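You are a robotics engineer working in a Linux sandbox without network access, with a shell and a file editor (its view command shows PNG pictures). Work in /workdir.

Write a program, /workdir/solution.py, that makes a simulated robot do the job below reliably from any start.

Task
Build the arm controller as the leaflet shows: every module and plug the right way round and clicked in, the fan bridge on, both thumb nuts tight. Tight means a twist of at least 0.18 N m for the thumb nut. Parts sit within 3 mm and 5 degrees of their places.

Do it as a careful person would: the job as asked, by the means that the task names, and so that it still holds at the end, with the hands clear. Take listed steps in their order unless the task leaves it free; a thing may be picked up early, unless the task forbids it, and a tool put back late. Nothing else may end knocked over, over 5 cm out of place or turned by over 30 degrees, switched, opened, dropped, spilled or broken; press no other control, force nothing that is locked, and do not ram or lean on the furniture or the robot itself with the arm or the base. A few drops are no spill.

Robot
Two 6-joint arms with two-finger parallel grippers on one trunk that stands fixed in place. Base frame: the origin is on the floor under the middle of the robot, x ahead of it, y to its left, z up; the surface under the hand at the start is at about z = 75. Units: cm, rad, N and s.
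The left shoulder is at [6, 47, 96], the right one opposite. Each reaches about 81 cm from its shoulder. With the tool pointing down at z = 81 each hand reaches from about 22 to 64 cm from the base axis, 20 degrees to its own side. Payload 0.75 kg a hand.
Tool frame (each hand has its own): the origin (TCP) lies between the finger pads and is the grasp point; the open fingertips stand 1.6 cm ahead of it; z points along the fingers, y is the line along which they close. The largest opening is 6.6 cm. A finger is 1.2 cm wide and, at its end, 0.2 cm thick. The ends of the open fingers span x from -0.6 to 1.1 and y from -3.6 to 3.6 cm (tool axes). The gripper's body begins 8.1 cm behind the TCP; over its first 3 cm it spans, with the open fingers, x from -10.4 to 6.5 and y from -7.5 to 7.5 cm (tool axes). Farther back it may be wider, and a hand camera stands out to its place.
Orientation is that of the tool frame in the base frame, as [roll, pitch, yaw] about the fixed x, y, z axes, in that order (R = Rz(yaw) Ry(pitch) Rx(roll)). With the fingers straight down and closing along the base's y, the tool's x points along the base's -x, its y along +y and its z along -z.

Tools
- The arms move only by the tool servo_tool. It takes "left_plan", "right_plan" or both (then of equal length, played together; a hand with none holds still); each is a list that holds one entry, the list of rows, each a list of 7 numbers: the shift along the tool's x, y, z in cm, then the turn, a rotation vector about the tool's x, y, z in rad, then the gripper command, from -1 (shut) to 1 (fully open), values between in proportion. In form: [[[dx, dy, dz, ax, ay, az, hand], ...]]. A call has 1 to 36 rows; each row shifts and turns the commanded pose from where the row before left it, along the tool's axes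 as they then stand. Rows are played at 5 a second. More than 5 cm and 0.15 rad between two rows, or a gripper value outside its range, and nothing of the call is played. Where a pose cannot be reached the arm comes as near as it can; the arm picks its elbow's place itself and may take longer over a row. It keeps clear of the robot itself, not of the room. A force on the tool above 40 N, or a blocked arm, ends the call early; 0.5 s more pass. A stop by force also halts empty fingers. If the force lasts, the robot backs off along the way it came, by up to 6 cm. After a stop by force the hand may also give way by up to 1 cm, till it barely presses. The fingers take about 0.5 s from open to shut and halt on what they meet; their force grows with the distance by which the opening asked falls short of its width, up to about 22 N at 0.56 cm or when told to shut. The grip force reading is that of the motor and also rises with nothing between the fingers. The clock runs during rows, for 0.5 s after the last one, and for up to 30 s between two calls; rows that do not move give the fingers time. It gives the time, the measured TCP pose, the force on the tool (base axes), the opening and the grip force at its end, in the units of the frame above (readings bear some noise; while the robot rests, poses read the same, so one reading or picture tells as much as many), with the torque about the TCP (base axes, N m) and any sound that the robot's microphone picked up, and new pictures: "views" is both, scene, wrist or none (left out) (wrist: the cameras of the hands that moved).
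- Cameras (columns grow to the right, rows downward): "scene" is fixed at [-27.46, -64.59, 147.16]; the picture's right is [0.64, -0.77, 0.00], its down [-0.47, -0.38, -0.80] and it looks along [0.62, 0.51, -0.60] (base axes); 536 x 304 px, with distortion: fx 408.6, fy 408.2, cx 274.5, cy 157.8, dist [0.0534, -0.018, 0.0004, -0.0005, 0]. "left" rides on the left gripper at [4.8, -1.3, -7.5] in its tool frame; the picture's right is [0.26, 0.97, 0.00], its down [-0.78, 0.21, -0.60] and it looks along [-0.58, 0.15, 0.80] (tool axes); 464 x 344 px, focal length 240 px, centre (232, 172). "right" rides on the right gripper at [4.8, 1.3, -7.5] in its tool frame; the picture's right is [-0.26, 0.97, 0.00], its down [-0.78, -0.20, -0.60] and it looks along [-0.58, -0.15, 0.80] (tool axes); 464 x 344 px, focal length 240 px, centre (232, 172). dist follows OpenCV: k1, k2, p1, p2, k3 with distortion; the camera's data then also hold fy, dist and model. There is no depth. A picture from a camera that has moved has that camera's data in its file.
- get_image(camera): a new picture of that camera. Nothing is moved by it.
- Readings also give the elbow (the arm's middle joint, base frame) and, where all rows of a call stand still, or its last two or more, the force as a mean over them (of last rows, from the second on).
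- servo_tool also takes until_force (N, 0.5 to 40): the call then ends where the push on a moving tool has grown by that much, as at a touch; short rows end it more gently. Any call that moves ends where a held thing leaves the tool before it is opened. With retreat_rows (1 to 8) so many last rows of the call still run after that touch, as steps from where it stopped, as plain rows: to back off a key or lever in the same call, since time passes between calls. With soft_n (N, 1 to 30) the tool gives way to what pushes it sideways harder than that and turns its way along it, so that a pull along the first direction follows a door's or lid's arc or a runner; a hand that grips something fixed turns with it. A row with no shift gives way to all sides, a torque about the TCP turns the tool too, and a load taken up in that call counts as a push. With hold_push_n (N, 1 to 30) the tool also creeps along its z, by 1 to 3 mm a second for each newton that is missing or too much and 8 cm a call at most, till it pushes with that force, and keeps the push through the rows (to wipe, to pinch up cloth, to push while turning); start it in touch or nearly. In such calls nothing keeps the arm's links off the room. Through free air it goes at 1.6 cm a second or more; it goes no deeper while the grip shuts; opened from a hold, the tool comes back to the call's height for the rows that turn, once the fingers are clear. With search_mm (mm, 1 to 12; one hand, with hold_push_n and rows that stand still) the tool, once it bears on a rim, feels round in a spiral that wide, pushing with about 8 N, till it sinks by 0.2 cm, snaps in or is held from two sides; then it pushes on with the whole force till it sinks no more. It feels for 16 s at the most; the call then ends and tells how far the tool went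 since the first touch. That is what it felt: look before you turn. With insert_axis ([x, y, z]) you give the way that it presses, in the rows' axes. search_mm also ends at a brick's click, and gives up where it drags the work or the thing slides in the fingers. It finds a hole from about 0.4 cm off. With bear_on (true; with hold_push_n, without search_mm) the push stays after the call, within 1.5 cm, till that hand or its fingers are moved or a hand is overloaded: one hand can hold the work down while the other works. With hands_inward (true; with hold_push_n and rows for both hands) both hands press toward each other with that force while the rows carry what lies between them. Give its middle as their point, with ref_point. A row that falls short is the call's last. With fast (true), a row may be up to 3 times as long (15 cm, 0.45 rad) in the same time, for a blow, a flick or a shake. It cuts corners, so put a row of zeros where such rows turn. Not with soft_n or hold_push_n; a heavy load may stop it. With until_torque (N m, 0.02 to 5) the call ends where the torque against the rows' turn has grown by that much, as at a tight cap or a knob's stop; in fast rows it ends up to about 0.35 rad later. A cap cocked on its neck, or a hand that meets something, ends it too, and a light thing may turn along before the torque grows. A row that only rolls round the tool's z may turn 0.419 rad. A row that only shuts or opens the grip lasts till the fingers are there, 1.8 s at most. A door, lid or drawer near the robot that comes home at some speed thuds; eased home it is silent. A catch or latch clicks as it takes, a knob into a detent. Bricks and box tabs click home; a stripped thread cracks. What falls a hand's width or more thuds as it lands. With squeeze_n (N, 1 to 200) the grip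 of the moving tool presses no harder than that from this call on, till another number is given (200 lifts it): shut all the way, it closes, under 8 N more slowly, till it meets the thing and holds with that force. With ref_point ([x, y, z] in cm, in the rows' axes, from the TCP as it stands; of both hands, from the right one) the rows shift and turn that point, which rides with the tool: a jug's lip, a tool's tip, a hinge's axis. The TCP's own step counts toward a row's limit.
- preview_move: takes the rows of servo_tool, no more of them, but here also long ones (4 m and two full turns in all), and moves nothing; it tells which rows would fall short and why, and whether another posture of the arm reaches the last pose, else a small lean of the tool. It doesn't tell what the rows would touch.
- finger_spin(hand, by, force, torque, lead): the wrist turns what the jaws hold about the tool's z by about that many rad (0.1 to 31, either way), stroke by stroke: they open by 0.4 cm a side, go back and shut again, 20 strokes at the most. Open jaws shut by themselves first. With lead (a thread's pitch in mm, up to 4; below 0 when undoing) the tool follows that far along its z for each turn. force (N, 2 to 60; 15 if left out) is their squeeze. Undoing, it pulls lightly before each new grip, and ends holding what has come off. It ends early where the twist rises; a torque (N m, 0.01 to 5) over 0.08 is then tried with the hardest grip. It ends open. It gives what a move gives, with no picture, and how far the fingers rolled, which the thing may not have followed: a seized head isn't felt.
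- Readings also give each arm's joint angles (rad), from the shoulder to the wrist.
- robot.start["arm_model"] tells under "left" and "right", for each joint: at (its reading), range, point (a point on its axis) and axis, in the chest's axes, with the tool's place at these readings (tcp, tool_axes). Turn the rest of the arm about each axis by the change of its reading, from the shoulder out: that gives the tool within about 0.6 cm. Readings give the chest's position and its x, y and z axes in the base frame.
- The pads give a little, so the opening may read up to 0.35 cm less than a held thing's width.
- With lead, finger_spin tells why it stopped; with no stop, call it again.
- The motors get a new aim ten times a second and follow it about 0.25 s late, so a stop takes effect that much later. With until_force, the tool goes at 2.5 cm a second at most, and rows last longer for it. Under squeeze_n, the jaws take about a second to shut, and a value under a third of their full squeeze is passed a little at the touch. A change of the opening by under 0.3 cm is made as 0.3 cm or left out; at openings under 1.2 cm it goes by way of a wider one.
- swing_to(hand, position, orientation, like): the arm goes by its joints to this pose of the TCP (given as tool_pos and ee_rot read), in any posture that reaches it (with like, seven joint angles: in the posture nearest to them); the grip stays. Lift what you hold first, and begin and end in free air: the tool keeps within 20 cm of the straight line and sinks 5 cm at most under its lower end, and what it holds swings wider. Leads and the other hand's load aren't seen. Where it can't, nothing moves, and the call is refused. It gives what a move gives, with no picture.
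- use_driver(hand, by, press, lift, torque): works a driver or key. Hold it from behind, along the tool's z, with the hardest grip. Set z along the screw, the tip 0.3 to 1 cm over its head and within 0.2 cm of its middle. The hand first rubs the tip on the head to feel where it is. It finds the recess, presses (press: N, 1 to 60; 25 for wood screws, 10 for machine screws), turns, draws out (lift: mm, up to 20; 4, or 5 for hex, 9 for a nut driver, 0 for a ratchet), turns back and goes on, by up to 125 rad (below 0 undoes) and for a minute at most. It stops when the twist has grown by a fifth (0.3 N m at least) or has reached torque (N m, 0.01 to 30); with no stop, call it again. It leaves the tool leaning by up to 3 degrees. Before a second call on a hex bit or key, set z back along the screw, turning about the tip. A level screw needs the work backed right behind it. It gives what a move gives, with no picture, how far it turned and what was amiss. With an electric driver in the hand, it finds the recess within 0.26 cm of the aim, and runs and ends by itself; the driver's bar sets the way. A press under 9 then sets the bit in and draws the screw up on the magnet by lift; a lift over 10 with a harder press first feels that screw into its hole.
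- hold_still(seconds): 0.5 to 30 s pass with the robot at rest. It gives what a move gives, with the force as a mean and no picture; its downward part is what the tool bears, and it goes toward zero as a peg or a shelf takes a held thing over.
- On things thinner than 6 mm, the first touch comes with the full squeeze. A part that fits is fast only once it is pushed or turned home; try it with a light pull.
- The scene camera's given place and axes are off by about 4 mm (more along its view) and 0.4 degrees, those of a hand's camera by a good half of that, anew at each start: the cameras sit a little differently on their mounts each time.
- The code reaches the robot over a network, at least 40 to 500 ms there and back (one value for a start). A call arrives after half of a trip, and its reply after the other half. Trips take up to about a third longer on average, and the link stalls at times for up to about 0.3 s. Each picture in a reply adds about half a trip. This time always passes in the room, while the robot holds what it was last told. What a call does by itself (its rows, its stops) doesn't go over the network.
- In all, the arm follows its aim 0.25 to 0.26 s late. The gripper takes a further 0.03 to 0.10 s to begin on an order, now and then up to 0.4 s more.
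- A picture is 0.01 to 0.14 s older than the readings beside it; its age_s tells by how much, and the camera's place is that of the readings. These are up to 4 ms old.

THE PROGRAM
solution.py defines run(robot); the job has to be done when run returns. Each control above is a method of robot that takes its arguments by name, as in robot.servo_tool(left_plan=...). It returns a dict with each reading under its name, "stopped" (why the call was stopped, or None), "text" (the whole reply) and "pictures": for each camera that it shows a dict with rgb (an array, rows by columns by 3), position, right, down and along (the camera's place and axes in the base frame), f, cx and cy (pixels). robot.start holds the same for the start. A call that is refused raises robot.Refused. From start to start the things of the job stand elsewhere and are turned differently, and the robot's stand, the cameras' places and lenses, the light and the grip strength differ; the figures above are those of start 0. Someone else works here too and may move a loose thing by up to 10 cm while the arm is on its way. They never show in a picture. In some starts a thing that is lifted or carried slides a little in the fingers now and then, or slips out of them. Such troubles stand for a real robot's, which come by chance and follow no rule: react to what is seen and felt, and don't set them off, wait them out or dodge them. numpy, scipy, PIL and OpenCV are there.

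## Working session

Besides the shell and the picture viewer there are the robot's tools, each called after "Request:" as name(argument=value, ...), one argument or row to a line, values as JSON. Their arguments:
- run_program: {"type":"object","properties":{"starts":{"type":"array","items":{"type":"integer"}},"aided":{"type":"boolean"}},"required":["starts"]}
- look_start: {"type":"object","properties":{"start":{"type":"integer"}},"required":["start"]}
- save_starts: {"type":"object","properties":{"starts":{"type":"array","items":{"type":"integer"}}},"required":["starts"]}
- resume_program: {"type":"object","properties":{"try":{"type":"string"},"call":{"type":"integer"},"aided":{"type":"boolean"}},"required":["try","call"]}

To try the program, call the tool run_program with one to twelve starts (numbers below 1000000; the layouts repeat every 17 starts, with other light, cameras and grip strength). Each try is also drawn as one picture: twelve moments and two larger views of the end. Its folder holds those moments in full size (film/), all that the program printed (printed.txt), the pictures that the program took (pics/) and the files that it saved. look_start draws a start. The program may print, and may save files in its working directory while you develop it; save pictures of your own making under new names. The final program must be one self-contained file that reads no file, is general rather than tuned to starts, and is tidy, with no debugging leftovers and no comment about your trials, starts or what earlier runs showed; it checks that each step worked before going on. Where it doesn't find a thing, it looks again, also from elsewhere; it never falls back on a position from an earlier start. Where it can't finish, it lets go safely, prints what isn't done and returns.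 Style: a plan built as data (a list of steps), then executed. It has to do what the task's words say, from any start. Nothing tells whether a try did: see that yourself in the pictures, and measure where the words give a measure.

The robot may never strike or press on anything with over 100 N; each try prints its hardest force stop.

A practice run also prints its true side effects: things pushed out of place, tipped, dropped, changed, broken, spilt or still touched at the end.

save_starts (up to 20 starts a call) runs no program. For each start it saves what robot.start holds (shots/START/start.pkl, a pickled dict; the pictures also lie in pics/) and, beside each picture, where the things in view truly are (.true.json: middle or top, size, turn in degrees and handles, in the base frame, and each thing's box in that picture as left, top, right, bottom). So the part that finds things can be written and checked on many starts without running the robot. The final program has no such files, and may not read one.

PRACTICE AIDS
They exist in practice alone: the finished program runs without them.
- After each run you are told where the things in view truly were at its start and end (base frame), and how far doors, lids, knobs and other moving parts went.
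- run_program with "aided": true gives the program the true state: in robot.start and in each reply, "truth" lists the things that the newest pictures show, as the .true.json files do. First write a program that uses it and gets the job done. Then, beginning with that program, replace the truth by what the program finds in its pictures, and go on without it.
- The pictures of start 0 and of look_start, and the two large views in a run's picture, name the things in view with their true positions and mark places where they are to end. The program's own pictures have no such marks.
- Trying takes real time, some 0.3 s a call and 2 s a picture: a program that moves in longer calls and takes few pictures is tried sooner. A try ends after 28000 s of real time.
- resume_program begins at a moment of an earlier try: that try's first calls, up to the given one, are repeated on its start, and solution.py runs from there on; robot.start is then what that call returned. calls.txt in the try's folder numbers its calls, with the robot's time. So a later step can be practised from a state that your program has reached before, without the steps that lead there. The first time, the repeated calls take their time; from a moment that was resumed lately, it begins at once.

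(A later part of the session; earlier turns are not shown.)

```bash
cd /workdir; cat lg.sh; ./lg.sh 036_start208 170 | head -330
```

```text
#!/bin/bash
# lg.sh run  : compact log
sed -E 's/"(left|right) joints allow[^"]*",? ?//; s/,? ?.head pan, tilt: [^]]*\].//' runs/$1/log.txt | grep -v '! [0-9]* \[\] ' | sed -E 's/ +/ /g; s/\[ /[/g; s/np.float32//g; s/array//g' | cut -c1-${2:-200}
== look_over_kit () t 0
 look 1 left board 0.84 [-1.5 10.7 3.1 2.1 -0.4 1.2] sd [1.4 2.2 1.4]
 look 1 left board 0.49 [-1.3 1.8 3.9 0.4 -0.5 0.7] sd [1.8 3.1 1.8]
 look 1 left board 0.84 [-1.5 10.7 3.1 2.1 -0.4 1.2] sd [1.4 2.2 1.4]
 look 1 left board 0.84 [-1.5 10.7 3.1 2.1 -0.4 1.2] sd [1.4 2.2 1.4]
 look 1 left board 0.80 [-0.7 1.3 -1.1 0.4 -0. 0.1] sd [0.9 1. 0.5]
 look 2 left board 0.75 [-0.6 0.6 -0.7 0.1 0.1 -0. ] sd [0.3 0.4 0.2]
 look 3 left board 0.75 [0.1 0.5 -1.3 -0.4 0. -0.1] sd [0.2 0.3 0.2]
 look 4 left board 0.80 [-0. -0. -0. 0.1 0. 0. ] sd [0.6 0.6 0.4]
 look 5 left board 0.85 [-1.7 -0.2 -0.7 0. 0. 0. ] sd [0.8 0.5 0.7]
 look 6 left board 0.72 [0.3 0. -0.6 -0. 0.1 0. ] sd [0.6 0.5 0.7]
 identify yellow driver 0.91 [44.12 30.61 75.4 ]
 identify thumb nut 0.96 [44.33 -10.23 75.4 ]
 identify thumb nut 0.89 [43.6 -3.64 75.4 ]
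 identify fan bridge 0.88 [50.92 9.93 75.4 ]
 identify terminal plug 0.99 [36.66 -9.53 75.4 ]
 identify terminal plug 0.93 [37.05 -2.8 75.4 ]
 identify white driver 0.80 [37.16 23.54 75.4 ]
 found yellow driver [24.3 206. -0. 0. 0. -1.1]
 found white driver [-41.2 135.7 0. 0. 0. 0.2]
 found terminal plug [-47.2 -205.7 0. -0. -0. -0.1]
 found terminal plug [-47.2 -135.2 0. -0. -0. -0.2]
 found fan bridge [105.8 -0.2 0. 0. 0. -0.1]
 found thumb nut [24.8 -205.5 0. -0. -0. 0.5]
 found thumb nut [24.5 -135. -0. -0. -0. 0.1]
 identify red driver 0.76 [44.16 23.58 75.4 ]
 identify processor 0.81 [50.88 27.93 75.4 ]
 found processor [88.4 180.4 0. -0. -0. 0.2]
 found red driver [23.4 135.2 0. -0. 0. 0.2]
 identify relay 0.95 [52.35 -11.15 75.4 ]
 identify regulator 0.87 [50.9 -3.39 75.4 ]
 found regulator [98. -139.5 0. 0. 0. 0.6]
 found relay [99. -209.8 -0. -0. -0. -0.4]
== plug_in ('processor', 'processor') t 29
 route processor 0.2 left 0.1s
pick processor left across [1. -0. 0.] tilt -0.00 at [50.54 28.15 75.4 ] call 11
 look 7 left board 0.71 [-0.3 0.9 -0.3 -0.1 -0.2 0. ] sd [1.2 0.5 0.8]
 follow processor 0.83 1.00 [-0.6 0. 0.5 -0. 0. -0.3]
 look 8 left board 0.70 [-0.2 0.3 -0.2 -0. -0.1 0.1] sd [1.2 0.4 0.8]
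 follow processor 0.72 1.00 [-0.3 0.3 -0.2 0. 0. 0.3]
 ease 5 steps, left 0.04 [-3.3 1.5] F [-4.3 1.6 2.6]
 holds w 1.89 [0. -1.6 -0.4 -0.3 0. 0. ]
 withdraw 5 steps worst 1.6
 carried 13 rows, top 9.9 off [8. -2. 18.]
 look 9 left board 0.73 [0.9 0.2 -0.1 0. 0. 0. ] sd [0.1 0.2 0.1]
 in hand [0. -1.1 -0.6 -0.4 0. 0.2] | 0.77 [0.5 0.1 -0.1] 0.77 [0.4 0.3 -0.2] 0.77 [0.4 0.4 -0.3]
 look 10 left board 0.73 [0.3 -0. -0.2 0.1 -0. 0. ] sd [0.1 0.1 0.1]
 in hand [0. -1.2 -0.5 -0.6 0. 0.1] | 0.76 [0.4 0.1 -0.3] 0.76 [0.4 0.2 -0.4] 0.76 [0.3 0.4 -0.7]
 ease 11 steps, left 0.18 [0.4 0.1] F [-4.5 3.7 7.4]
 ! 43 ['heard: snap'] F [-0.07 -1.03 17.34] T -0.02
 press 3 steps click F [-0.07 -1.03 17.34] moved [-0.5 0.3 -1.9]
 withdraw 8 steps worst 4.4
 look 11 left board 0.75 [0. -0. -0.1 -0. -0. 0.1] sd [0.1 0.2 0.1]
 inspect processor 0.96 1.00 [-0.1 -0. 0.1 -0.1 0. -0.2]
== plug_in ('regulator', 'regulator') t 100
 route regulator 12.4 right 0.3s
pick regulator right across [1. -0. 0.] tilt 0.47 at [51.68 -3.84 75.4 ] call 54
 look 12 right board 0.82 [-7.4 3. 3.5 1.3 -2.7 -5.3] sd [0.9 1.1 0.6]
 look 13 right board 0.72 [0.6 0.4 -1.4 0.3 0.1 0. ] sd [0.2 0.3 0.2]
 look 14 right board 0.77 [-0.8 -0.4 0.2 -0.5 0.2 -0.1] sd [0.4 0.4 0.2]
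 look 15 right board 0.60 [0.1 -1. 0.1 0.1 -0. -0. ] sd [0.3 0.3 0.5]
 follow regulator 0.75 1.00 [0.2 -1.4 0.2 0. -0. -1.4]
 look 16 right board 0.55 [0.3 -0. -0.7 0.1 0.2 -0. ] sd [0.3 0.3 0.5]
 follow regulator 0.60 1.00 [-0.2 0.2 0.1 0. 0. -0.4]
 ease 5 steps, left -0.10 [-0.9 -1.3] F [-6.9 -5. 1.6]
 holds w 2.09 [-0. 1.4 1. 0.4 -0. -0. ]
 withdraw 5 steps worst 2.0
 carried 12 rows, top 6.8 off [4. 2. 21.]
 look 17 right board 0.74 [-1. -0.1 -0. -0.2 0.3 -0.1] sd [0.1 0.1 0.1]
 in hand [0.2 1.6 1.1 0.5 -0.1 0.6] | 0.56 [0.2 0. 0.1] 0.56 [0.3 -0.2 0.2] 0.57 [0.5 -0.4 1.1]
## setback: the regulator has shifted too far in the fingers
 carried 47 rows, top 6.9 off [-6. 5. -12.]
 look 18 right board 0.00 [0. 0. 0. 0. 0. 0.] sd [8.1 7.1 3.9]
 in hand [0. 1.5 1.1 0.6 -0.1 -0. ] | 0.57 [0.1 -0. 0.2] 0.57 [0.4 -0.5 0.3] 0.57 [0.6 -0.6 2. ]
 ease 9 steps, left -0.05 [2.6 3.2] F [1.8 2.3 8.8]
 withdraw 7 steps worst 1.8
 route regulator 13.8 right spot [40.9 -3.04] up [0. 0. 1.] 0.5s
pick regulator right across [1. -0. 0.] tilt 0.24 at [51.84 -4.5 75.4 ] call 105
 look 19 right board 0.59 [-5.5 3.2 -1.4 -0.5 0. 1.8] sd [1.8 1. 0.7]
 follow regulator 0.70 1.00 [-0.5 -0.3 0.2 -0. 0. 0.1]
 look 20 right board 0.28 [-0.5 0.8 -0.1 -0. -0. 0. ] sd [1.8 1. 0.8]
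 follow regulator 0.60 1.00 [0.1 0.3 0.2 -0. -0. -0.1]
 ease 7 steps, left 0.04 [0.1 -0.8] F [-4.4 -4.6 1.4]
 holds w 1.29 [-0. -0.1 -0.4 0.1 -0. 0. ]
 withdraw 5 steps worst 0.9
 carried 46 rows, top 5.7 off [-1. -2. -7.]
 look 21 right board 0.33 [-1.2 3.3 -1.3 -0.2 -0. 0.8] sd [0.1 0.5 0.7]
 in hand [0. 0.2 -0.3 0. -0. -0. ] | 0.36 [0.3 0. -0.1] 0.34 [0.8 -0.7 -0.2] 0.39 [0.8 -0.6 -2.3]
 ease 14 steps, left 0.02 [0.7 1.1] F [0. -0.4 7.6]
 withdraw 4 steps worst 1.0
 route regulator 2.3 left 0.2s
pick regulator left across [-1. 0. 0.] tilt 0.12 at [41.02 -2.88 75.4 ] call 144
 look 22 left board 0.75 [-0.3 -3.8 -0. 0.2 0. -1.3] sd [0.3 0.2 0.5]
 follow regulator 0.78 1.00 [-0.3 -1.4 0.1 -0. 0. -0.2]
 look 23 left board 0.77 [-0.5 -0.6 0.5 0.1 -0. -0.1] sd [0.3 0.1 0.4]
 follow regulator 0.76 1.00 [-0.2 -0. -0. -0. 0. 0.2]
 ease 10 steps, left 0.04 [0.8 -0.4] F [1.8 -2.6 1.6]
 holds w 1.29 [0. 0.5 -0.4 0.4 -0. -0. ]
 withdraw 3 steps worst 2.9
 carried 11 rows, top 9.8 off [1. -4. 8.]
 look 24 left board 0.71 [-0.3 0.7 -0.3 0. 0.1 -0.5] sd [0.1 0.1 0.1]
 in hand [-0.1 0.6 -0.4 0.5 0.1 -0.1] | 0.76 [-0.1 -0.1 -0.2] 0.77 [0.1 -0.7 -0.4] 0.79 [-0.1 -1.2 -3.3]
 look 25 left board 0.69 [0. 0.3 -0.1 0. 0.2 -0.3] sd [0.1 0.1 0.1]
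 in hand [-0.1 0.7 -0.5 0.7 0.2 -0.1] | 0.84 [-0.1 0. -0.3] 0.84 [-0.2 0.1 -0.6] 0.85 [-0.4 0.1 -2. ]
 ease 8 steps, left -0.02 [-0.1 1.1] F [-4.3 3.8 7.8]
 ! 185 ['heard: snap'] F [4.22 -4.45 18.06] T 0.07
 press 3 steps click F [4.22 -4.45 18.06] moved [-0.2 -0.1 -1. ]
 withdraw 8 steps worst 4.0
 look 26 left board 0.74 [0.1 0.3 -0.3 -0. 0.2 -0.3] sd [0.2 0.1 0.1]
 inspect regulator 0.88 0.99 [-0.1 0.5 0.9 0.2 -0. -0.2]
== plug_in ('relay', 'relay') t 319
 route relay 14.3 right spot [40.79 -1.58] up [0. 0. 1.] 0.2s
pick relay right across [-1. 0. 0.] tilt 0.00 at [52.02 -10.62 75.42] call 196
 look 27 right board 0.81 [-0. -0.4 -0.1 0. -0. 0. ] sd [1.5 1.3 0.9]
 follow relay 0.91 1.00 [1.3 1. -0. -0. 0. 0.1]
 look 28 right board 0.88 [0. -0. 0. 0. 0. 0.] sd [1.5 1.3 0.9]
 follow relay 0.79 1.00 [-0.3 -0.3 -0.1 0. 0. -0.2]
 ease 11 steps, left -0.45 [-0.2 -0.8] F [3. 3.2 -0.1]
 holds w 1.50 [0. 0.8 4.5 -0.2 0. -0. ]
 withdraw 3 steps worst 3.2
 carried 12 rows, top 4.9 off [2. 1. 4.]
 look 29 right board 0.75 [-1.4 -1.3 0.2 -0.1 0.1 -0. ] sd [0.4 0.2 0.5]
 in hand [0. 1.3 4.7 -0.3 0. 0.1] | 0.72 [-0.5 -0.3 0.1] 0.81 [0.4 -2.4 -0. ] 0.81 [0.4 -2.5 -0.1]
 ease 14 steps, left -0.10 [0.7 1.1] F [-2. -2.8 8. ]
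 withdraw 10 steps worst 2.2
 route relay 2.6 left 0.3s
pick relay left across [-0. -1. 0.] tilt 0.12 at [40.9 -1.42 75.4 ] call 249
 look 30 left board 0.51 [0.9 1.1 -0.4 0.2 0.1 0.2] sd [0.1 0.1 0.3]
 follow relay 0.89 1.00 [-0.3 0.4 0. -0. -0. -0.4]
 look 31 left board 0.43 [0.4 0.2 0.3 0. 0.1 0. ] sd [0.1 0.1 0.3]
 follow relay 0.91 1.00 [0.1 0.3 0. -0. 0. 0.1]
 ease 11 steps, left -0.28 [-0.7 1.2] F [2.8 -4.1 0.6]
 holds w 1.89 [0.8 -0. 2.8 -0. -0.3 -0. ]
 withdraw 3 steps worst 1.8
 carried 8 rows, top 9.6 off [3. -4. 15.]
 look 32 left board 0.66 [-0.4 -0.1 0.8 0. -0.1 -0.1] sd [0.1 0.1 0.2]
 in hand [1.3 0. 3. -0. -0.4 0.1] | 0.81 [0.5 -0.1 0.1] 0.81 [0.8 -0.9 0.1] 0.81 [0.9 -1. 0.1]
 look 33 left board 0.66 [-0.2 -0.1 0.4 0. -0.2 -0. ] sd [0.1 0.1 0.1]
 in hand [1.2 -0. 3. -0. -0.4 0.1] | 0.80 [0.5 -0.1 0.1] 0.80 [0.8 -0.9 0.1] 0.80 [0.9 -1. 0.2]
 ease 6 steps, left 0.18 [0.2 -0. ] F [-3.4 3.5 7.3]
 ! 290 ['heard: snap'] F [3.31 -3.67 15.4 ] T 0.06
 press 3 steps click F [3.31 -3.67 15.4 ] moved [-0.1 0.3 -1.1]
 withdraw 11 steps worst 2.6
 look 34 left board 0.72 [0.1 0.7 -0.3 0.1 -0.1 -0. ] sd [0.2 0.2 0.2]
 inspect relay 1.00 1.00 [0.1 0.3 2.5 -1.1 -0.3 0.1]
== plug_in ('red driver', 'BASE') t 466
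 route red driver 0.2 left 0.1s
pick red driver left across [0. 1. 0.] tilt 0.00 at [44.33 23.91 75.4 ] call 304
 look 35 left board 0.75 [1. -0.3 1.2 -0.1 -0.2 -0.2] sd [0.2 0.2 0.3]
 follow red driver 0.89 0.95 [-0.5 0.4 0. 0. -0. -0.1]
 look 36 left board 0.62 [0.2 -0.1 0.7 -0. -0.3 -0.1] sd [0.2 0.1 0.2]
 follow red driver 0.87 0.94 [-0.1 0.3 0. 0. -0. -0.2]
 ease 7 steps, left -0.08 [-2.1 0. ] F [-2.8 1.1 2.4]
 holds w 1.33 [2.3 0. 0.8 -0. -0.8 -0. ]
 withdraw 6 steps worst 2.5
 carried 9 rows, top 10.0 off [4. -0. 14.]
 look 37 left board 0.69 [0.2 1.6 -0.5 -0. 0. -0. ] sd [0.1 0.1 0.1]
 in hand [2.2 0.3 0.9 -0.1 -0.8 0.3] | 0.73 [0. -0.1 -0. ] 0.73 [0.6 -1.6 -0.1] 0.73 [0.6 -1.8 -3.4]
 look 38 left board 0.68 [0.1 0.8 -0.5 0.1 0.1 0.1] sd [0.1 0.1 0.1]
 in hand [2.2 0.3 0.8 -0.1 -0.8 0.3] | 0.70 [0. -0.1 -0. ] 0.70 [0.5 -1.4 -0.1] 0.70 [0.5 -1.5 -2.4]
 ease 14 steps, left -0.07 [0.9 -0.2] F [-4.5 4.3 8.9]
 ! 344 ['heard: snap'] F [1.65 -0.45 19.68] T -0.06
 press 3 steps click F [1.65 -0.45 19.68] moved [-0.2 0.2 -1.3]
 withdraw 9 steps worst 3.5
 look 39 left board 0.71 [0.2 0.4 -0.5 -0. 0. 0. ] sd [0.2 0.2 0.2]
 inspect red driver 0.89 0.95 [-0. -0.1 0.8 0.4 -0.4 0. ]
== plug_in ('yellow driver', 'LIFT') t 532
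 route yellow driver 7.1 left 0.1s
pick yellow driver left across [0. 1. 0.] tilt 0.00 at [44.34 30.96 75.41] call 356
 look 40 left board 0.65 [0.2 -0.3 -0.1 0. -0. 0. ] sd [0.7 0.6 0.6]
 follow yellow driver 0.79 0.95 [-0.1 -0.7 0. 0. -0. 0.4]
 look 41 left board 0.81 [0.1 0.6 0.3 -0.1 0. -0. ] sd [0.9 0.6 0.6]
 follow yellow driver 0.71 0.94 [0.2 -0.2 0. 0. 0. -0.2]
 ease 9 steps, left 0.06 [2.3 -1. ] F [0.5 0.5 1.5]
 holds w 1.30 [-2.2 0. -0.6 -0. -0.3 -0. ]
 withdraw 6 steps worst 3.6
 carried 17 rows, top 8.8 off [3. 3. 10.]
 look 42 left board 0.66 [-0.5 -0.1 -0.1 -0.3 0.1 -0.2] sd [0.1 0.1 0.1]
 in hand [-2.2 0.3 -0.5 0.5 -0.3 -0.5] | 0.76 [-0. -0.1 -0. ] 0.77 [0.3 -1.3 -0.1] 0.77 [0.5 -1.9 -1.7]
 look 43 left board 0.67 [-0.5 0. -0.6 -0.3 0. -0.1] sd [0.1 0.1 0.1]
 in hand [-2.3 0.3 -0.5 0.5 -0.3 -0.5] | 0.76 [0.1 -0.1 0. ] 0.77 [0.5 -1.4 -0. ] 0.78 [0.6 -1.8 -1.1]
 ease 15 steps, left -0.03 [0.4 -0.4] F [-8.2 7.6 9.5]
 ! 397 ['heard: snap'] F [2.23 -1.8 17.99] T 0.02
 press 3 steps click F [2.23 -1.8 17.99] moved [0. 0.2 -1.2]
 withdraw 9 steps worst 3.0
 look 44 left board 0.67 [-0.2 -0.2 0.2 -0.2 0.2 0.1] sd [0.2 0.1 0.1]
 inspect yellow driver 0.86 0.95 [-0.2 -0.1 1.2 0.2 -0.3 0.5]
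== plug_in ('white driver', 'GRIP') t 599
 route white driver 0.1 left 0.2s
pick white driver left across [-0. -1. 0.] tilt -0.00 at [37.9 23.83 75.4 ] call 409
 look 45 left board 0.68 [-0.2 0.7 1. 0. -0.2 0.1] sd [0.1 0.1 0.3]
 follow white driver 0.78 1.00 [-0.3 0.2 0.1 -0. 0. 0.1]
 look 46 left board 0.67 [-0.6 0.4 1.2 -0. -0.3 0.2] sd [0.2 0.1 0.3]
 follow white driver 0.73 1.00 [0.2 0.2 0.2 -0. -0. -0.5]
 ease 6 steps, left -0.04 [-0.7 0.8] F [-3.5 2.9 1.3]
 holds w 1.33 [0.8 0. 0.4 -0. -0.5 -0. ]
 withdraw 5 steps worst 2.5
 carried 13 rows, top 8.1 off [5. -0. 11.]
 look 47 left board 0.69 [0.1 -0.7 0.2 0.1 -0.2 0.1] sd [0.1 0.1 0.1]
 in hand [0.6 -0.1 0.5 -0.1 -0.5 -0.2] | 0.70 [-0.2 -0.1 -0. ] 0.74 [0.4 -1.8 -0. ] 0.73 [0.5 -2. 0.9]
 look 48 left board 0.68 [0.2 -0.5 0.2 -0. -0. 0.1] sd [0. 0. 0.1]
 in hand [0.7 -0.2 0.5 -0. -0.6 -0.2] | 0.78 [-0.1 -0.1 0.1] 0.83 [0.7 -2.4 0.2] 0.78 [0.2 -1. 8.7]
 ease 15 steps, left 0.02 [0.1 -0.2] F [-3.7 4.4 10.3]
 ! 449 ['heard: snap'] F [-0.4 -0.14 22.27] T 0.03
 press 3 steps click F [-0.4 -0.14 22.27] moved [-0.6 0.2 -1.5]
 withdraw 8 steps worst 2.7
 look 49 left board 0.71 [0.1 0.1 -0.2 0.1 -0.2 0.1] sd [0.1 0.1 0.1]
 inspect white driver 0.94 1.00 [0.2 0.2 0.8 -0.1 -0.2 0. ]
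== plug_in ('terminal plug', 'inner terminal') t 667
 route terminal plug 5.5 left 0.2s
 route terminal plug 0.8 left 0.4s
pick terminal plug left across [-1. 0. 0.] tilt 0.12 at [37.55 -3.15 75.41] call 460
 look 50 left board 0.74 [-1.3 -0. 0.3 -0.1 0.2 0.1] sd [0.3 0.3 0.5]
 follow terminal plug 0.91 1.00 [0.6 -1.3 0.1 0. -0. 0.7]
 look 51 left board 0.69 [-1.2 0. 0.6 -0.1 0.2 0.1] sd [0.3 0.2 0.4]
 follow terminal plug 0.93 1.00 [-0.2 0.2 0. -0. -0. -0.5]
 ease 10 steps, left 0.01 [0.6 -1.7] F [-5.5 6.6 -0.1]
 holds w 1.29 [0. 1.7 -0.1 -0. 0. -0. ]
 withdraw 4 steps worst 2.1
 carried 9 rows, top 9.9 off [4. -5. 19.]
 look 52 left board 0.59 [0.8 0.4 0. 0.3 0.1 0.2] sd [0.1 0.1 0.1]
 in hand [-0.3 2.1 0.1 -0.1 -0.1 0.2] | 0.83 [-0.4 -0.2 0.1] 0.84 [0.2 -1.6 0.1] 0.85 [0.2 -1.5 0.4]
 look 53 left board 0.58 [0.4 0.1 0.2 0.1 -0. 0.1] sd [0.1 0.1 0.1]
 in hand [-0.3 2.2 0.1 -0.1 -0.1 0.2] | 0.80 [-0.5 -0.3 0.1] 0.80 [0.3 -1.8 0.1] 0.79 [0.3 -1.8 0.4]
 ease 8 steps, left 0.59 [1.6 -0.8] F [0.7 -0.9 7.9]
 withdraw 4 steps worst 1.9
 look 54 left board 0.59 [1.6 -0.5 -0.1 0.3 0.3 0.2] sd [0.1 0.1 0.1]
 in hand [-0.3 2.1 0. -0.1 -0.1 0.1] | 0.85 [-0.4 -0.2 0.1] 0.86 [0.2 -1.5 0.1] 0.86 [0.1 -1.4 0.4]
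 look 55 left board 0.58 [-1.1 0.4 0.1 0.1 -0. -0.1] sd [0.1 0.1 0.1]
 in hand [-0.3 2.2 0.1 -0.1 -0.1 0.2] | 0.82 [-0.5 -0.3 0.1] 0.83 [0.3 -1.8 0.1] 0.82 [0.3 -1.7 0.5]
 ease 19 steps, left 0.10 [0.8 0.1] F [-3.1 4.3 8.8]
 ! 527 ['heard: snap'] F [1.22 -1.88 19.77] T 0.05
 press 3 steps click F [1.22 -1.88 19.77] moved [-0.4 0.3 -1.3]
 withdraw 10 steps worst 3.5
 look 56 left board 0.65 [0.1 0.6 -0.2 0.2 -0. -0.2] sd [0.1 0.1 0.1]
 inspect terminal plug 0.96 1.00 [0.4 0.3 2. -0.1 0.4 -0.2]
== plug_in ('terminal plug', 'outer terminal') t 770
 route terminal plug 6.0 left 0.2s
pick terminal plug left across [1. -0. 0.] tilt -0.47 at [37.59 -10.12 75.4 ] call 540
 look 57 left board 0.00 [0. 0. 0. 0. 0. 0.] sd [1.1 1.3 0.8]
 follow terminal plug 0.97 0.98 [0.3 -0.6 0.2 -0. -0. 0.2]
 look 58 left board 0.00 [0. 0. 0. 0. 0. 0.] sd [1.1 1.3 0.8]
 follow terminal plug 0.91 0.98 [0.1 0.2 -0.1 0. -0. -0.3]
 ease 6 steps, left 0.00 [-1.2 -0.1] F [-4.3 7.4 1.4]
 holds w 1.29 [-0. -0.1 -0. -0.9 0. -0. ]
 withdraw 4 steps worst 1.6
 carried 12 rows, top 6.5 off [2. -3. 6.]
 look 59 left board 0.70 [1.1 0.3 -0.1 -0.5 0.1 -0.2] sd [0. 0.1 0.1]
 in hand [0.1 -0.4 0.1 -0.8 -0.1 -0.2] | 0.89 [-0.3 -0. 0.1] 0.90 [-0.5 0.3 0.2] 0.90 [-0.5 0.4 0.6]
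 look 60 left board 0.68 [0.4 0.5 0.2 -0.4 0. -0.1] sd [0. 0.1 0.1]
 in hand [0. -0.3 0.1 -0.7 -0. -0. ] | 0.81 [-0.2 -0. 0.2] 0.82 [-0.4 0.4 0.3] 0.80 [0.1 -0.3 1.2]
 ease 10 steps, left 0.20 [0.3 -0.2] F [-6.7 8.4 10.4]
 ! 574 ['heard: snap'] F [1.19 -2.45 14.41] T 0.02
 press 2 steps click F [1.19 -2.45 14.41] moved [-0.9 0.1 -1.3]
 withdraw 10 steps worst 4.6
 look 61 left board 0.75 [0.1 -0.2 -0.1 -0.4 0.1 -0.1] sd [0.1 0.1 0.2]
 inspect terminal plug 0.94 0.98 [0.1 0.1 1. -0.8 -0. -0.8]
== lay_on_studs ('fan bridge',) t 833
 route fan bridge 0.5 left 0.2s
pick fan bridge left across [-0. -1. 0.] tilt 0.12 at [52.68 10.41 75.4 ] call 587
 look 62 left board 0.74 [0.5 1. -0.3 0.4 -0.2 -0.1] sd [0.1 0.2 0.2]
 follow fan bridge 0.59 0.89 [-0.2 -0.4 1.2 -0.2 -0. 0.2]
 look 63 left board 0.68 [-0.1 -0.2 -0. 0.3 -0.1 -0. ] sd [0.1 0.2 0.2]
 follow fan bridge 0.61 0.82 [0.2 0.1 -0.1 -0.1 0. -0. ]
 ease 10 steps, left -0.02 [0.6 -0.7] F [2.2 -2.9 0.7]
 holds w 3.89 [-0.6 0. 0.2 -0. 0.5 -0. ]
 withdraw 5 steps worst 2.5
 carried 10 rows, top 9.8 off [3. 1. 4.]
 look 64 left board 0.83 [0.2 -0.1 -0.4 -0. 0.4 0. ] sd [0.2 0.2 0.2]
 in hand [-0.8 -0.1 0.5 0.6 1.1 -0.2] | 0.77 [-0.1 -0.3 -0.6] 0.77 [-0.1 -0.3 -1. ] 0.77 [-0.1 -0.4 -1.5]
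 look 65 left board 0.81 [0.3 -0.1 -0.1 -0. 0.1 0.1] sd [0.2 0.2 0.2]
 in hand [-0.8 -0.1 0.5 0.6 1. -0.2] | 0.77 [-0.1 -0.3 -0.5] 0.77 [-0.1 -0.3 -0.8] 0.78 [-0. -0.3 -1.2]
 ease 25 steps, left 0.04 [1.1 -1. ] F [-4.1 4. 8.1]
 withdraw 8 steps worst 2.8
 look 66 left board 0.81 [-0.1 -0.1 -0.8 -0.1 0.1 -0.1] sd [0.2 0.3 0.2]
 inspect fan bridge 0.85 0.90 [0.5 -0.4 -0.1 -0.2 0. 0. ]
== screw_on ('thumb nut', 'first stud') t 915
 route thumb nut 11.4 right spot [39.35 -1.63] up [0. 0. 1.] 0.9s
 route thumb nut 9.5 right spot [39.35 -1.63] up [0. 0. 1.] 1.1s
pick thumb nut right across [-0.7 0.7 0. ] tilt -0.12 at [44.89 -3.23 75.48] call 653
 look 67 right board 0.51 [-0.9 -0.9 0.9 -0. 0.1 0.2] sd [0.3 0.2 0.3]
 follow thumb nut 0.63 1.00 [-1.1 0.6 0.3 0. -0. 1.1]
 look 68 right board 0.47 [0.1 0.5 0. -0. 0.1 0.1] sd [0.3 0.2 0.3]
 follow thumb nut 0.64 1.00 [-0.1 -0.3 0.3 0. -0. 0.7]
 ease 5 steps, left -0.05 [0.2 -0. ] F [-6.2 -5.8 0.9]
 holds w 2.48 [-0. -0. 0.5 0.2 -0.2 -0. ]
 withdraw 5 steps worst 1.3
 carried 6 rows, top 4.5 off [3. 2. 6.]
 look 69 right board 0.50 [0.6 -0. -0.4 -0.2 -0.2 0. ] sd [0.1 0.1 0.2]
 in hand [-0.1 -0.1 0.8 0.5 -0.4 -0.2] | 0.89 [0. -0.3 -0.4] 0.89 [0.4 -0.9 -0.5] 0.90 [0.2 -0.7 -1.4]
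 ease 18 steps, left 0.09 [0.9 -0.8] F [-0.9 -2.6 8.4]
 withdraw 6 steps worst 2.5
 route thumb nut 13.3 right spot [31.85 -1.68] up [0. 0. 1.] 0.8s
 route thumb nut 2.8 left 0.7s
pick thumb nut left across [1. -0. 0.] tilt -0.00 at [39.43 -1.71 75.4 ] call 701
 look 70 left board 0.60 [-0.9 0.3 -0.2 0. -0.2 -0. ] sd [0.1 0.1 0.2]
 follow thumb nut 0.77 1.00 [-0.1 0.5 -0. 0. 0. 0.5]
 look 71 left board 0.43 [-0.2 0.1 0.2 0.2 -0.1 -0.1] sd [0. 0.1 0.1]
 follow thumb nut 0.73 1.00 [0.2 -0.1 -0. 0. 0. -2. ]
 ease 8 steps, left -0.44 [-0.5 1.8] F [-1.9 2.6 2.5]
 holds w 2.43 [0. -1.8 4.4 -0.6 0. 0. ]
 withdraw 4 steps worst 3.7
 carried 25 rows, top 9.3 off [-2. -1. -3.]
 look 72 left board 0.82 [0.1 -0.5 -1.1 -0. 0.1 0.1] sd [0.2 0.1 0.2]
 in hand [0.2 -2. 4.6 -0.7 -0. 0. ] | 0.79 [-0.2 -0.2 -0.1] 0.79 [0. -0.5 -0.1] 0.79 [-0.1 -0.4 -0.3]
 look 73 left board 0.81 [-0.2 -0.1 -0.6 -0.1 0.1 -0. ] sd [0.2 0.1 0.2]
 in hand [0.2 -1.9 4.7 -0.7 -0. 0.1] | 0.78 [-0.1 -0.2 -0.1] 0.78 [0.2 -0.8 0. ] 0.78 [0.2 -0.8 0.1]
 ease 11 steps, left 0.32 [0.9 -0.5] F [-6.5 4.5 7.8]
 press 1 steps NO CLICK F [1.44 -1.63 11.52] moved [-0.4 0.9 -3.7]
 press 0 steps NO CLICK F [1.44 -1.63 11.52] moved [0. 0. 0.]
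 roll -2.23 -> 2.69 T 0.070 F [0.2 0.2 6. ] w 2.43 moved [1.5 2. -0.7]
 withdraw 7 steps worst 2.7
 look 74 left board 0.73 [-0.2 -0.3 -0.4 0.1 0. 0.2] sd [0.1 0.1 0.1]
 inspect thumb nut 0.73 1.00 [0.1 -0.1 0.5 0.1 0.1 -0. ]
 centre 14 steps from 6.74 to 6.25 [-0.4 0.4 1.3]
 press 4 steps NO CLICK F [1.17 -0.45 10.8 ] moved [0. 0. -0.4]
 roll -2.70 -> 2.68 T 0.060 F [2.2 -1.7 10.9] w 2.42 moved [0.1 0.1 -2. ]
 withdraw 3 steps worst 1.0
 look 75 left board 0.74 [0.1 -0.1 -0. -0. -0.1 0.1] sd [0.1 0.1 0.1]
 inspect thumb nut 0.72 1.00 [0.1 -0.1 -0.3 0. 0.1 -0. ]
 centre 6 steps from 6.74 to 6.18 [0.3 0.5 1. ]
 press 2 steps NO CLICK F [-0.98 0.67 10.15] moved [-0.1 0. -0.2]
 roll -2.71 -> 2.69 T 0.000 F [1.8 -1.6 2.5] w 2.43 moved [0.1 0.4 -1.5]
 withdraw 5 steps worst 4.7
 look 76 left board 0.76 [0.2 0.3 0. -0.1 -0.2 0. ] sd [0.1 0.1 0.1]
 inspect thumb nut 0.78 1.00 [0.1 -0.1 -0.6 0. 0.1 -0. ]
 centre 6 steps from 7.13 to 6.06 [-0.3 0.3 0.4]
 press 3 steps NO CLICK F [0.49 0.01 12.52] moved [-0. 0.1 -0.2]
 roll -2.70 -> 2.69 T 0.020 F [2.8 -2.4 9.4] w 2.5 moved [-0.3 0.2 -1.4]
 withdraw 4 steps worst 3.6
```

```bash
cd /workdir; ./lg.sh 036_start208 170 | tail -n +330 | head -150; for r in runs/036_*; do echo $r; grep -E "wring|pop|setback|twist|tight" $r/log.txt | cut -c1-150; done
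```

```text
 withdraw 4 steps worst 3.6
 look 77 left board 0.74 [-0. -0. 0.2 -0. -0.1 0.1] sd [0.1 0.1 0.1]
 inspect thumb nut 0.74 1.00 [0.1 -0.1 -0.8 0. 0.1 -0. ]
 centre 5 steps from 6.7 to 6.09 [0.1 -0. 1.5]
 roll -2.71 -> 2.69 T 0.040 F [2. -1.7 0.3] w 2.44 moved [0.2 0.9 -0.9]
 withdraw 3 steps worst 3.4
 look 78 left board 0.73 [-0.4 0.2 0.2 0. -0.1 -0.1] sd [0.1 0.1 0.1]
 inspect thumb nut 0.73 1.00 [0.1 -0.1 -0.7 0.1 0.1 0. ]
 centre 5 steps from 6.59 to 5.9 [-0.2 -0.2 0.3]
 roll -2.71 -> 2.69 T 0.000 F [3.4 -1.6 0.1] w 2.42 moved [0.1 0.5 -1.2]
 withdraw 4 steps worst 2.7
 look 79 left board 0.73 [0.2 0. 0.2 -0. -0.2 -0.1] sd [0.1 0.1 0.1]
 inspect thumb nut 0.71 1.00 [0.1 -0.1 -0.7 0. 0.1 -0. ]
 centre 7 steps from 6.38 to 5.77 [-0.5 -0.3 -0.3]
 roll -2.70 -> 2.70 T 0.060 F [3.2 -1.6 0.5] w 2.44 moved [0.2 0.6 -0.9]
 withdraw 4 steps worst 3.0
 look 80 left board 0.72 [-0.3 -0. -0.1 -0.1 -0.1 -0.1] sd [0.1 0.1 0.1]
 inspect thumb nut 0.66 1.00 [0. -0.1 -0.8 0. 0.1 -0. ]
 centre 5 steps from 6.25 to 5.69 [0.4 -0.1 -0.4]
 ! 871 ['stopped in row 7 (left hand): the torque grew by the amount asked; the commanded pose is now the measured one'] F [1.9 -0.4 3.6] T -0.18
 roll -2.69 -> -1.84 T -0.180 F [1.9 -0.4 3.6] w 2.5 moved [-0.6 -0.2 -0.2]
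 withdraw 4 steps worst 2.5
 look 81 left board 0.73 [-0.2 0.1 -0.2 -0. -0. -0. ] sd [0.1 0.1 0.1]
 inspect thumb nut 0.65 1.00 [0. -0.1 -0.5 0. 0.1 -0. ]
 centre 14 steps from 6.37 to 5.51 [0.4 -0.1 -1.7]
 roll -2.70 -> -2.67 T 0.120 F [1.8 -2. 6.4] w 2.43 moved [0.1 -0.1 -0.2]
 roll -2.67 -> -2.62 T 0.220 F [-1. -0.1 3.5] w 2.42 moved [0. -0.2 -0. ]
 roll -2.62 -> -2.56 T 0.270 F [-0.5 -0.2 2.2] w 2.42 moved [0. -0. -0.1]
 roll -2.56 -> -2.49 T 0.310 F [-0.5 -1.1 1.9] w 2.42 moved [0. -0.1 0. ]
 wring True
 withdraw 9 steps worst 3.2
 look 82 left board 0.77 [0.1 -0.1 -0.6 -0.1 0.1 -0.1] sd [0.2 0.1 0.2]
 inspect thumb nut 0.80 1.00 [-0.1 -0. 0.6 0. -0. -0. ]
== screw_on ('thumb nut', 'second stud') t 1304
 route thumb nut 12.6 right spot [39.35 -1.63] up [0. 0. 1.] 0.9s
pick thumb nut right across [-1. 0. 0.] tilt 0.12 at [44.78 -10.1 75.45] call 909
 look 83 right board 0.69 [0.5 -0.9 -0.5 0. -0. -0.1] sd [0.4 0.4 0.4]
 follow thumb nut 0.86 1.00 [1. -1. 0.1 0. -0. 1.6]
 look 84 right board 0.53 [0.9 0.4 0.8 -0.2 0.2 0. ] sd [0.5 0.5 0.5]
 follow thumb nut 0.84 1.00 [-0. 0.9 0.2 0. 0. 0. ]
 ease 10 steps, left 0.01 [-0.5 0.2] F [0.5 2.5 1.7]
 holds w 2.46 [-0. -0.3 -0.1 -0.2 0. -0. ]
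 withdraw 4 steps worst 3.7
 carried 9 rows, top 4.7 off [3. 5. 18.]
 look 85 right board 0.78 [-0.8 -0.7 -0.7 0.3 -0.1 -0.2] sd [0.3 0.2 0.3]
 in hand [0.1 0.4 0. -0.3 0. 0.1] | 0.62 [-0.6 -0.2 0.1] 0.63 [-0.5 -0.8 0.2] 0.64 [-0.2 -1.1 2.2]
 ease 15 steps, left -0.03 [0.6 0.3] F [2.3 4.8 7.9]
 withdraw 7 steps worst 1.3
 route thumb nut 3.7 left 0.6s
pick thumb nut left across [-0.7 0.7 0. ] tilt -0.00 at [39.43 -1.57 75.4 ] call 957
 look 86 left board 0.68 [0. -0. 0.7 -0.1 0.1 -0. ] sd [0.2 0.2 0.2]
 follow thumb nut 0.86 1.00 [0.4 -0.6 0.1 0. -0. 0.8]
 look 87 left board 0.59 [0.2 0. 0.3 -0.1 -0.1 0. ] sd [0.2 0.1 0.2]
 follow thumb nut 0.76 1.00 [-0.1 0. 0.2 0. -0. -1.7]
 ease 5 steps, left -0.02 [-0.1 -0.4] F [-6.5 7.4 1. ]
 holds w 2.48 [0.2 0.2 0.2 -0.1 0.1 -0. ]
 withdraw 4 steps worst 2.0
 carried 18 rows, top 9.7 off [-8. -1. -16.]
 look 88 left board 0.74 [-0.2 -1. -0.7 0. -0.1 -0.2] sd [0.1 0.1 0.2]
 in hand [0.6 0.8 0.7 0.2 -0.1 0.1] | 0.88 [-0.6 -0.5 -0.3] 0.88 [0.1 -1.7 -0.3] 0.89 [-0.2 -1.3 -1.3]
 look 89 left board 0.73 [-0.3 -0.5 0.1 -0.1 -0. -0.1] sd [0.1 0.1 0.2]
 in hand [0.6 0.8 0.7 0.2 -0.1 -0.1] | 0.88 [-0.6 -0.4 -0.3] 0.88 [0. -1.6 -0.3] 0.88 [-0.3 -1.2 -1.3]
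 ease 11 steps, left 0.09 [0.7 0.2] F [-3.7 5.5 8.8]
 press 2 steps NO CLICK F [3.31 -4.34 14.16] moved [-0.1 0.1 -0.2]
 press 0 steps NO CLICK F [3.31 -4.34 14.16] moved [0. 0. 0.]
 roll -0.89 -> 2.69 T 0.060 F [3.2 -3.5 8.6] w 2.43 moved [1.9 -0.6 -1.1]
 withdraw 3 steps worst 1.8
 look 90 left board 0.66 [-0.4 -0.4 0.3 0.1 0.2 -0.1] sd [0.1 0.1 0.1]
 inspect thumb nut 0.75 1.00 [0. -0.2 0.5 0.1 0. -0. ]
 centre 14 steps from 6.17 to 5.99 [-0.4 -0.5 -1.9]
 press 4 steps NO CLICK F [3.23 -3.29 11.47] moved [0.1 0. -0.4]
 roll -2.71 -> 2.69 T 0.030 F [3. -3.7 9.2] w 2.48 moved [-0.5 0.6 -2.1]
 withdraw 2 steps worst 0.9
 look 91 left board 0.70 [-0. 0.9 0.4 -0. -0. 0.2] sd [0.1 0.1 0.1]
 inspect thumb nut 0.82 1.00 [0. -0. 0.1 0. -0. 0. ]
 centre 14 steps from 7.33 to 6.19 [-0.4 0.4 0.6]
 press 4 steps NO CLICK F [6.97 -9.44 14.91] moved [-0.3 0.1 -0.4]
 roll -2.70 -> 2.69 T 0.010 F [4.8 -5.3 12.4] w 2.46 moved [-0.2 0.3 -2.8]
 withdraw 3 steps worst 2.0
 look 92 left board 0.65 [-0.1 0.6 0.2 0.1 -0.2 0.3] sd [0.1 0.1 0.1]
 inspect thumb nut 0.74 1.00 [0.1 -0.1 -0.2 0. 0. 0. ]
 centre 14 steps from 6.6 to 5.66 [-1. 0.3 -4.5]
 press 4 steps NO CLICK F [2.55 -4.14 14.96] moved [0.3 -0. -0.5]
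 roll -2.70 -> 2.69 T 0.010 F [3.9 -6. 12.4] w 2.42 moved [-0.4 -0.3 -3. ]
 withdraw 3 steps worst 2.8
 look 93 left board 0.68 [0.3 0.7 0.1 0. -0.3 0.3] sd [0.1 0.1 0.1]
 inspect thumb nut 0.81 1.00 [0.1 -0. -0.6 -0. 0. 0. ]
 centre 12 steps from 7.12 to 6.1 [-0.3 0.4 0.5]
 press 4 steps NO CLICK F [7.07 -9.35 13.73] moved [0.3 -0.1 -0.4]
 roll -2.70 -> 2.69 T 0.070 F [3.2 -3.7 7.9] w 2.43 moved [-0.1 0.7 -3.3]
 withdraw 2 steps worst 1.1
 look 94 left board 0.59 [-0.1 0.5 0.2 0. -0.4 0.1] sd [0.1 0.1 0.1]
 inspect thumb nut 0.71 1.00 [0.1 0. -0.5 -0.1 -0.1 0. ]
 centre 13 steps from 5.8 to 5.86 [-0.5 -0. -1.3]
 roll -2.71 -> 2.69 T 0.030 F [-0.1 -0.3 0.1] w 2.44 moved [-0.9 0.6 0. ]
 withdraw 2 steps worst 2.3
 look 95 left board 0.65 [-0.2 1.5 0.2 -0. -0.3 0.6] sd [0.1 0.1 0.1]
 inspect thumb nut 0.81 1.00 [0.2 0. -0.7 -0. 0. 0. ]
 centre 14 steps from 6.96 to 6.91 [1.1 -2.4 9.9]
## setback: the thumb nut slipped out of the fingers
pick thumb nut left across [0. 1. 0.] tilt -0.00 at [42.77 2.39 80.77] call 1146
 look 96 left board 0.73 [1.1 0.5 -0. -0. -0.3 0. ] sd [0.1 0.1 0.2]
 follow thumb nut 0.68 1.00 [-0.6 0. 0.1 0. -0. 0.6]
 look 97 left board 0.72 [-0.1 0.2 -0.1 -0. -0.2 -0.1] sd [0.1 0.1 0.2]
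 follow thumb nut 0.59 1.00 [-0.2 0.1 0.1 0. -0. 1.8]
 ease 10 steps, left -0.02 [-0.7 -0. ] F [2.7 -4.5 0.3]
 holds w 2.42 [0.6 -0. 0.1 0. 0.6 0. ]
 press 3 steps NO CLICK F [-0.77 1.03 10.45] moved [0.1 -0.1 -0.2]
 roll -0.92 -> 2.70 T 0.040 F [0.6 -1. 8.5] w 2.42 moved [2.9 0.4 -1.1]
 withdraw 3 steps worst 2.3
 look 98 left board 0.67 [-0. -0.4 0.4 -0. -0.2 0.1] sd [0.1 0.1 0.1]
 inspect thumb nut 0.75 1.00 [0.1 0. -0.8 -0.1 -0. 0. ]
 centre 14 steps from 6.69 to 6.31 [1.2 -2.2 4.6]
 press 3 steps NO CLICK F [1.44 -2.11 14.64] moved [0.2 -0.1 -0.2]
 ! 1192 ['stopped in row 31 (left hand): the torque grew by the amount asked; the commanded pose is now the measured one'] F [-3.9 4.5 -0.5] T -0.1
 roll -2.69 -> 1.45 T -0.100 F [-3.9 4.5 -0.5] w 2.42 moved [1.7 6. -2.3]
 withdraw 2 steps worst 1.6
 look 99 left board 0.67 [0. 0.1 0. -0. -0.1 -0.1] sd [0.1 0.1 0.1]
 inspect thumb nut 0.70 1.00 [0.1 0. -0.7 -0. 0. 0. ]
 centre 4 steps from 6.77 to 5.92 [-0. -0.5 1.4]
 roll -2.70 -> -2.69 T 0.170 F [5. -5.7 5.1] w 2.42 moved [0.1 -0. -0.1]
 roll -2.69 -> -2.63 T 0.200 F [-2.2 0.4 0. ] w 2.42 moved [-0.2 0.2 0. ]
 roll -2.63 -> -2.56 T 0.210 F [-1.9 2. 0.4] w 2.42 moved [-0.1 0.2 0. ]
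 roll -2.56 -> -2.49 T 0.270 F [1.2 0.3 0.6] w 2.43 moved [0. 0.3 0.1]
 roll -2.49 -> -2.41 T 0.380 F [3.4 -5.1 2.8] w 2.43 moved [0.2 -0.2 -0.1]
 wring True
 withdraw 7 steps worst 3.4
 look 100 left board 0.76 [0.1 0.5 0.3 -0. -0. 0.1] sd [0.1 0.2 0.2]
 inspect thumb nut 0.86 1.00 [-0. 0.1 1.1 -0. -0. -0. ]
== draw_back () t 1760
## the controller is built
runs/036_start208
## setback: the regulator has shifted too far in the fingers
    wring True
## setback: the thumb nut slipped out of the fingers
    wring True
runs/036_start249
## setback: the terminal plug has not clicked home
    wring True
    wring True
runs/036_start256
    wring True
    wring False
    wring True
runs/036_start34
    wring True
    wring True
runs/036_start37
    wring True
    wring True
runs/036_start41
    wring True
    wring True
runs/036_start43
    wring True
    wring False
    wring True
runs/036_start44
    wring True
    wring True
runs/036_start46
## setback: the thumb nut is not to be seen in its place
    wring True
    wring True
runs/036_start50
    wring True
    wring True
runs/036_start56
    wring True
    wring True
runs/036_start88
    wring True
    wring True
```

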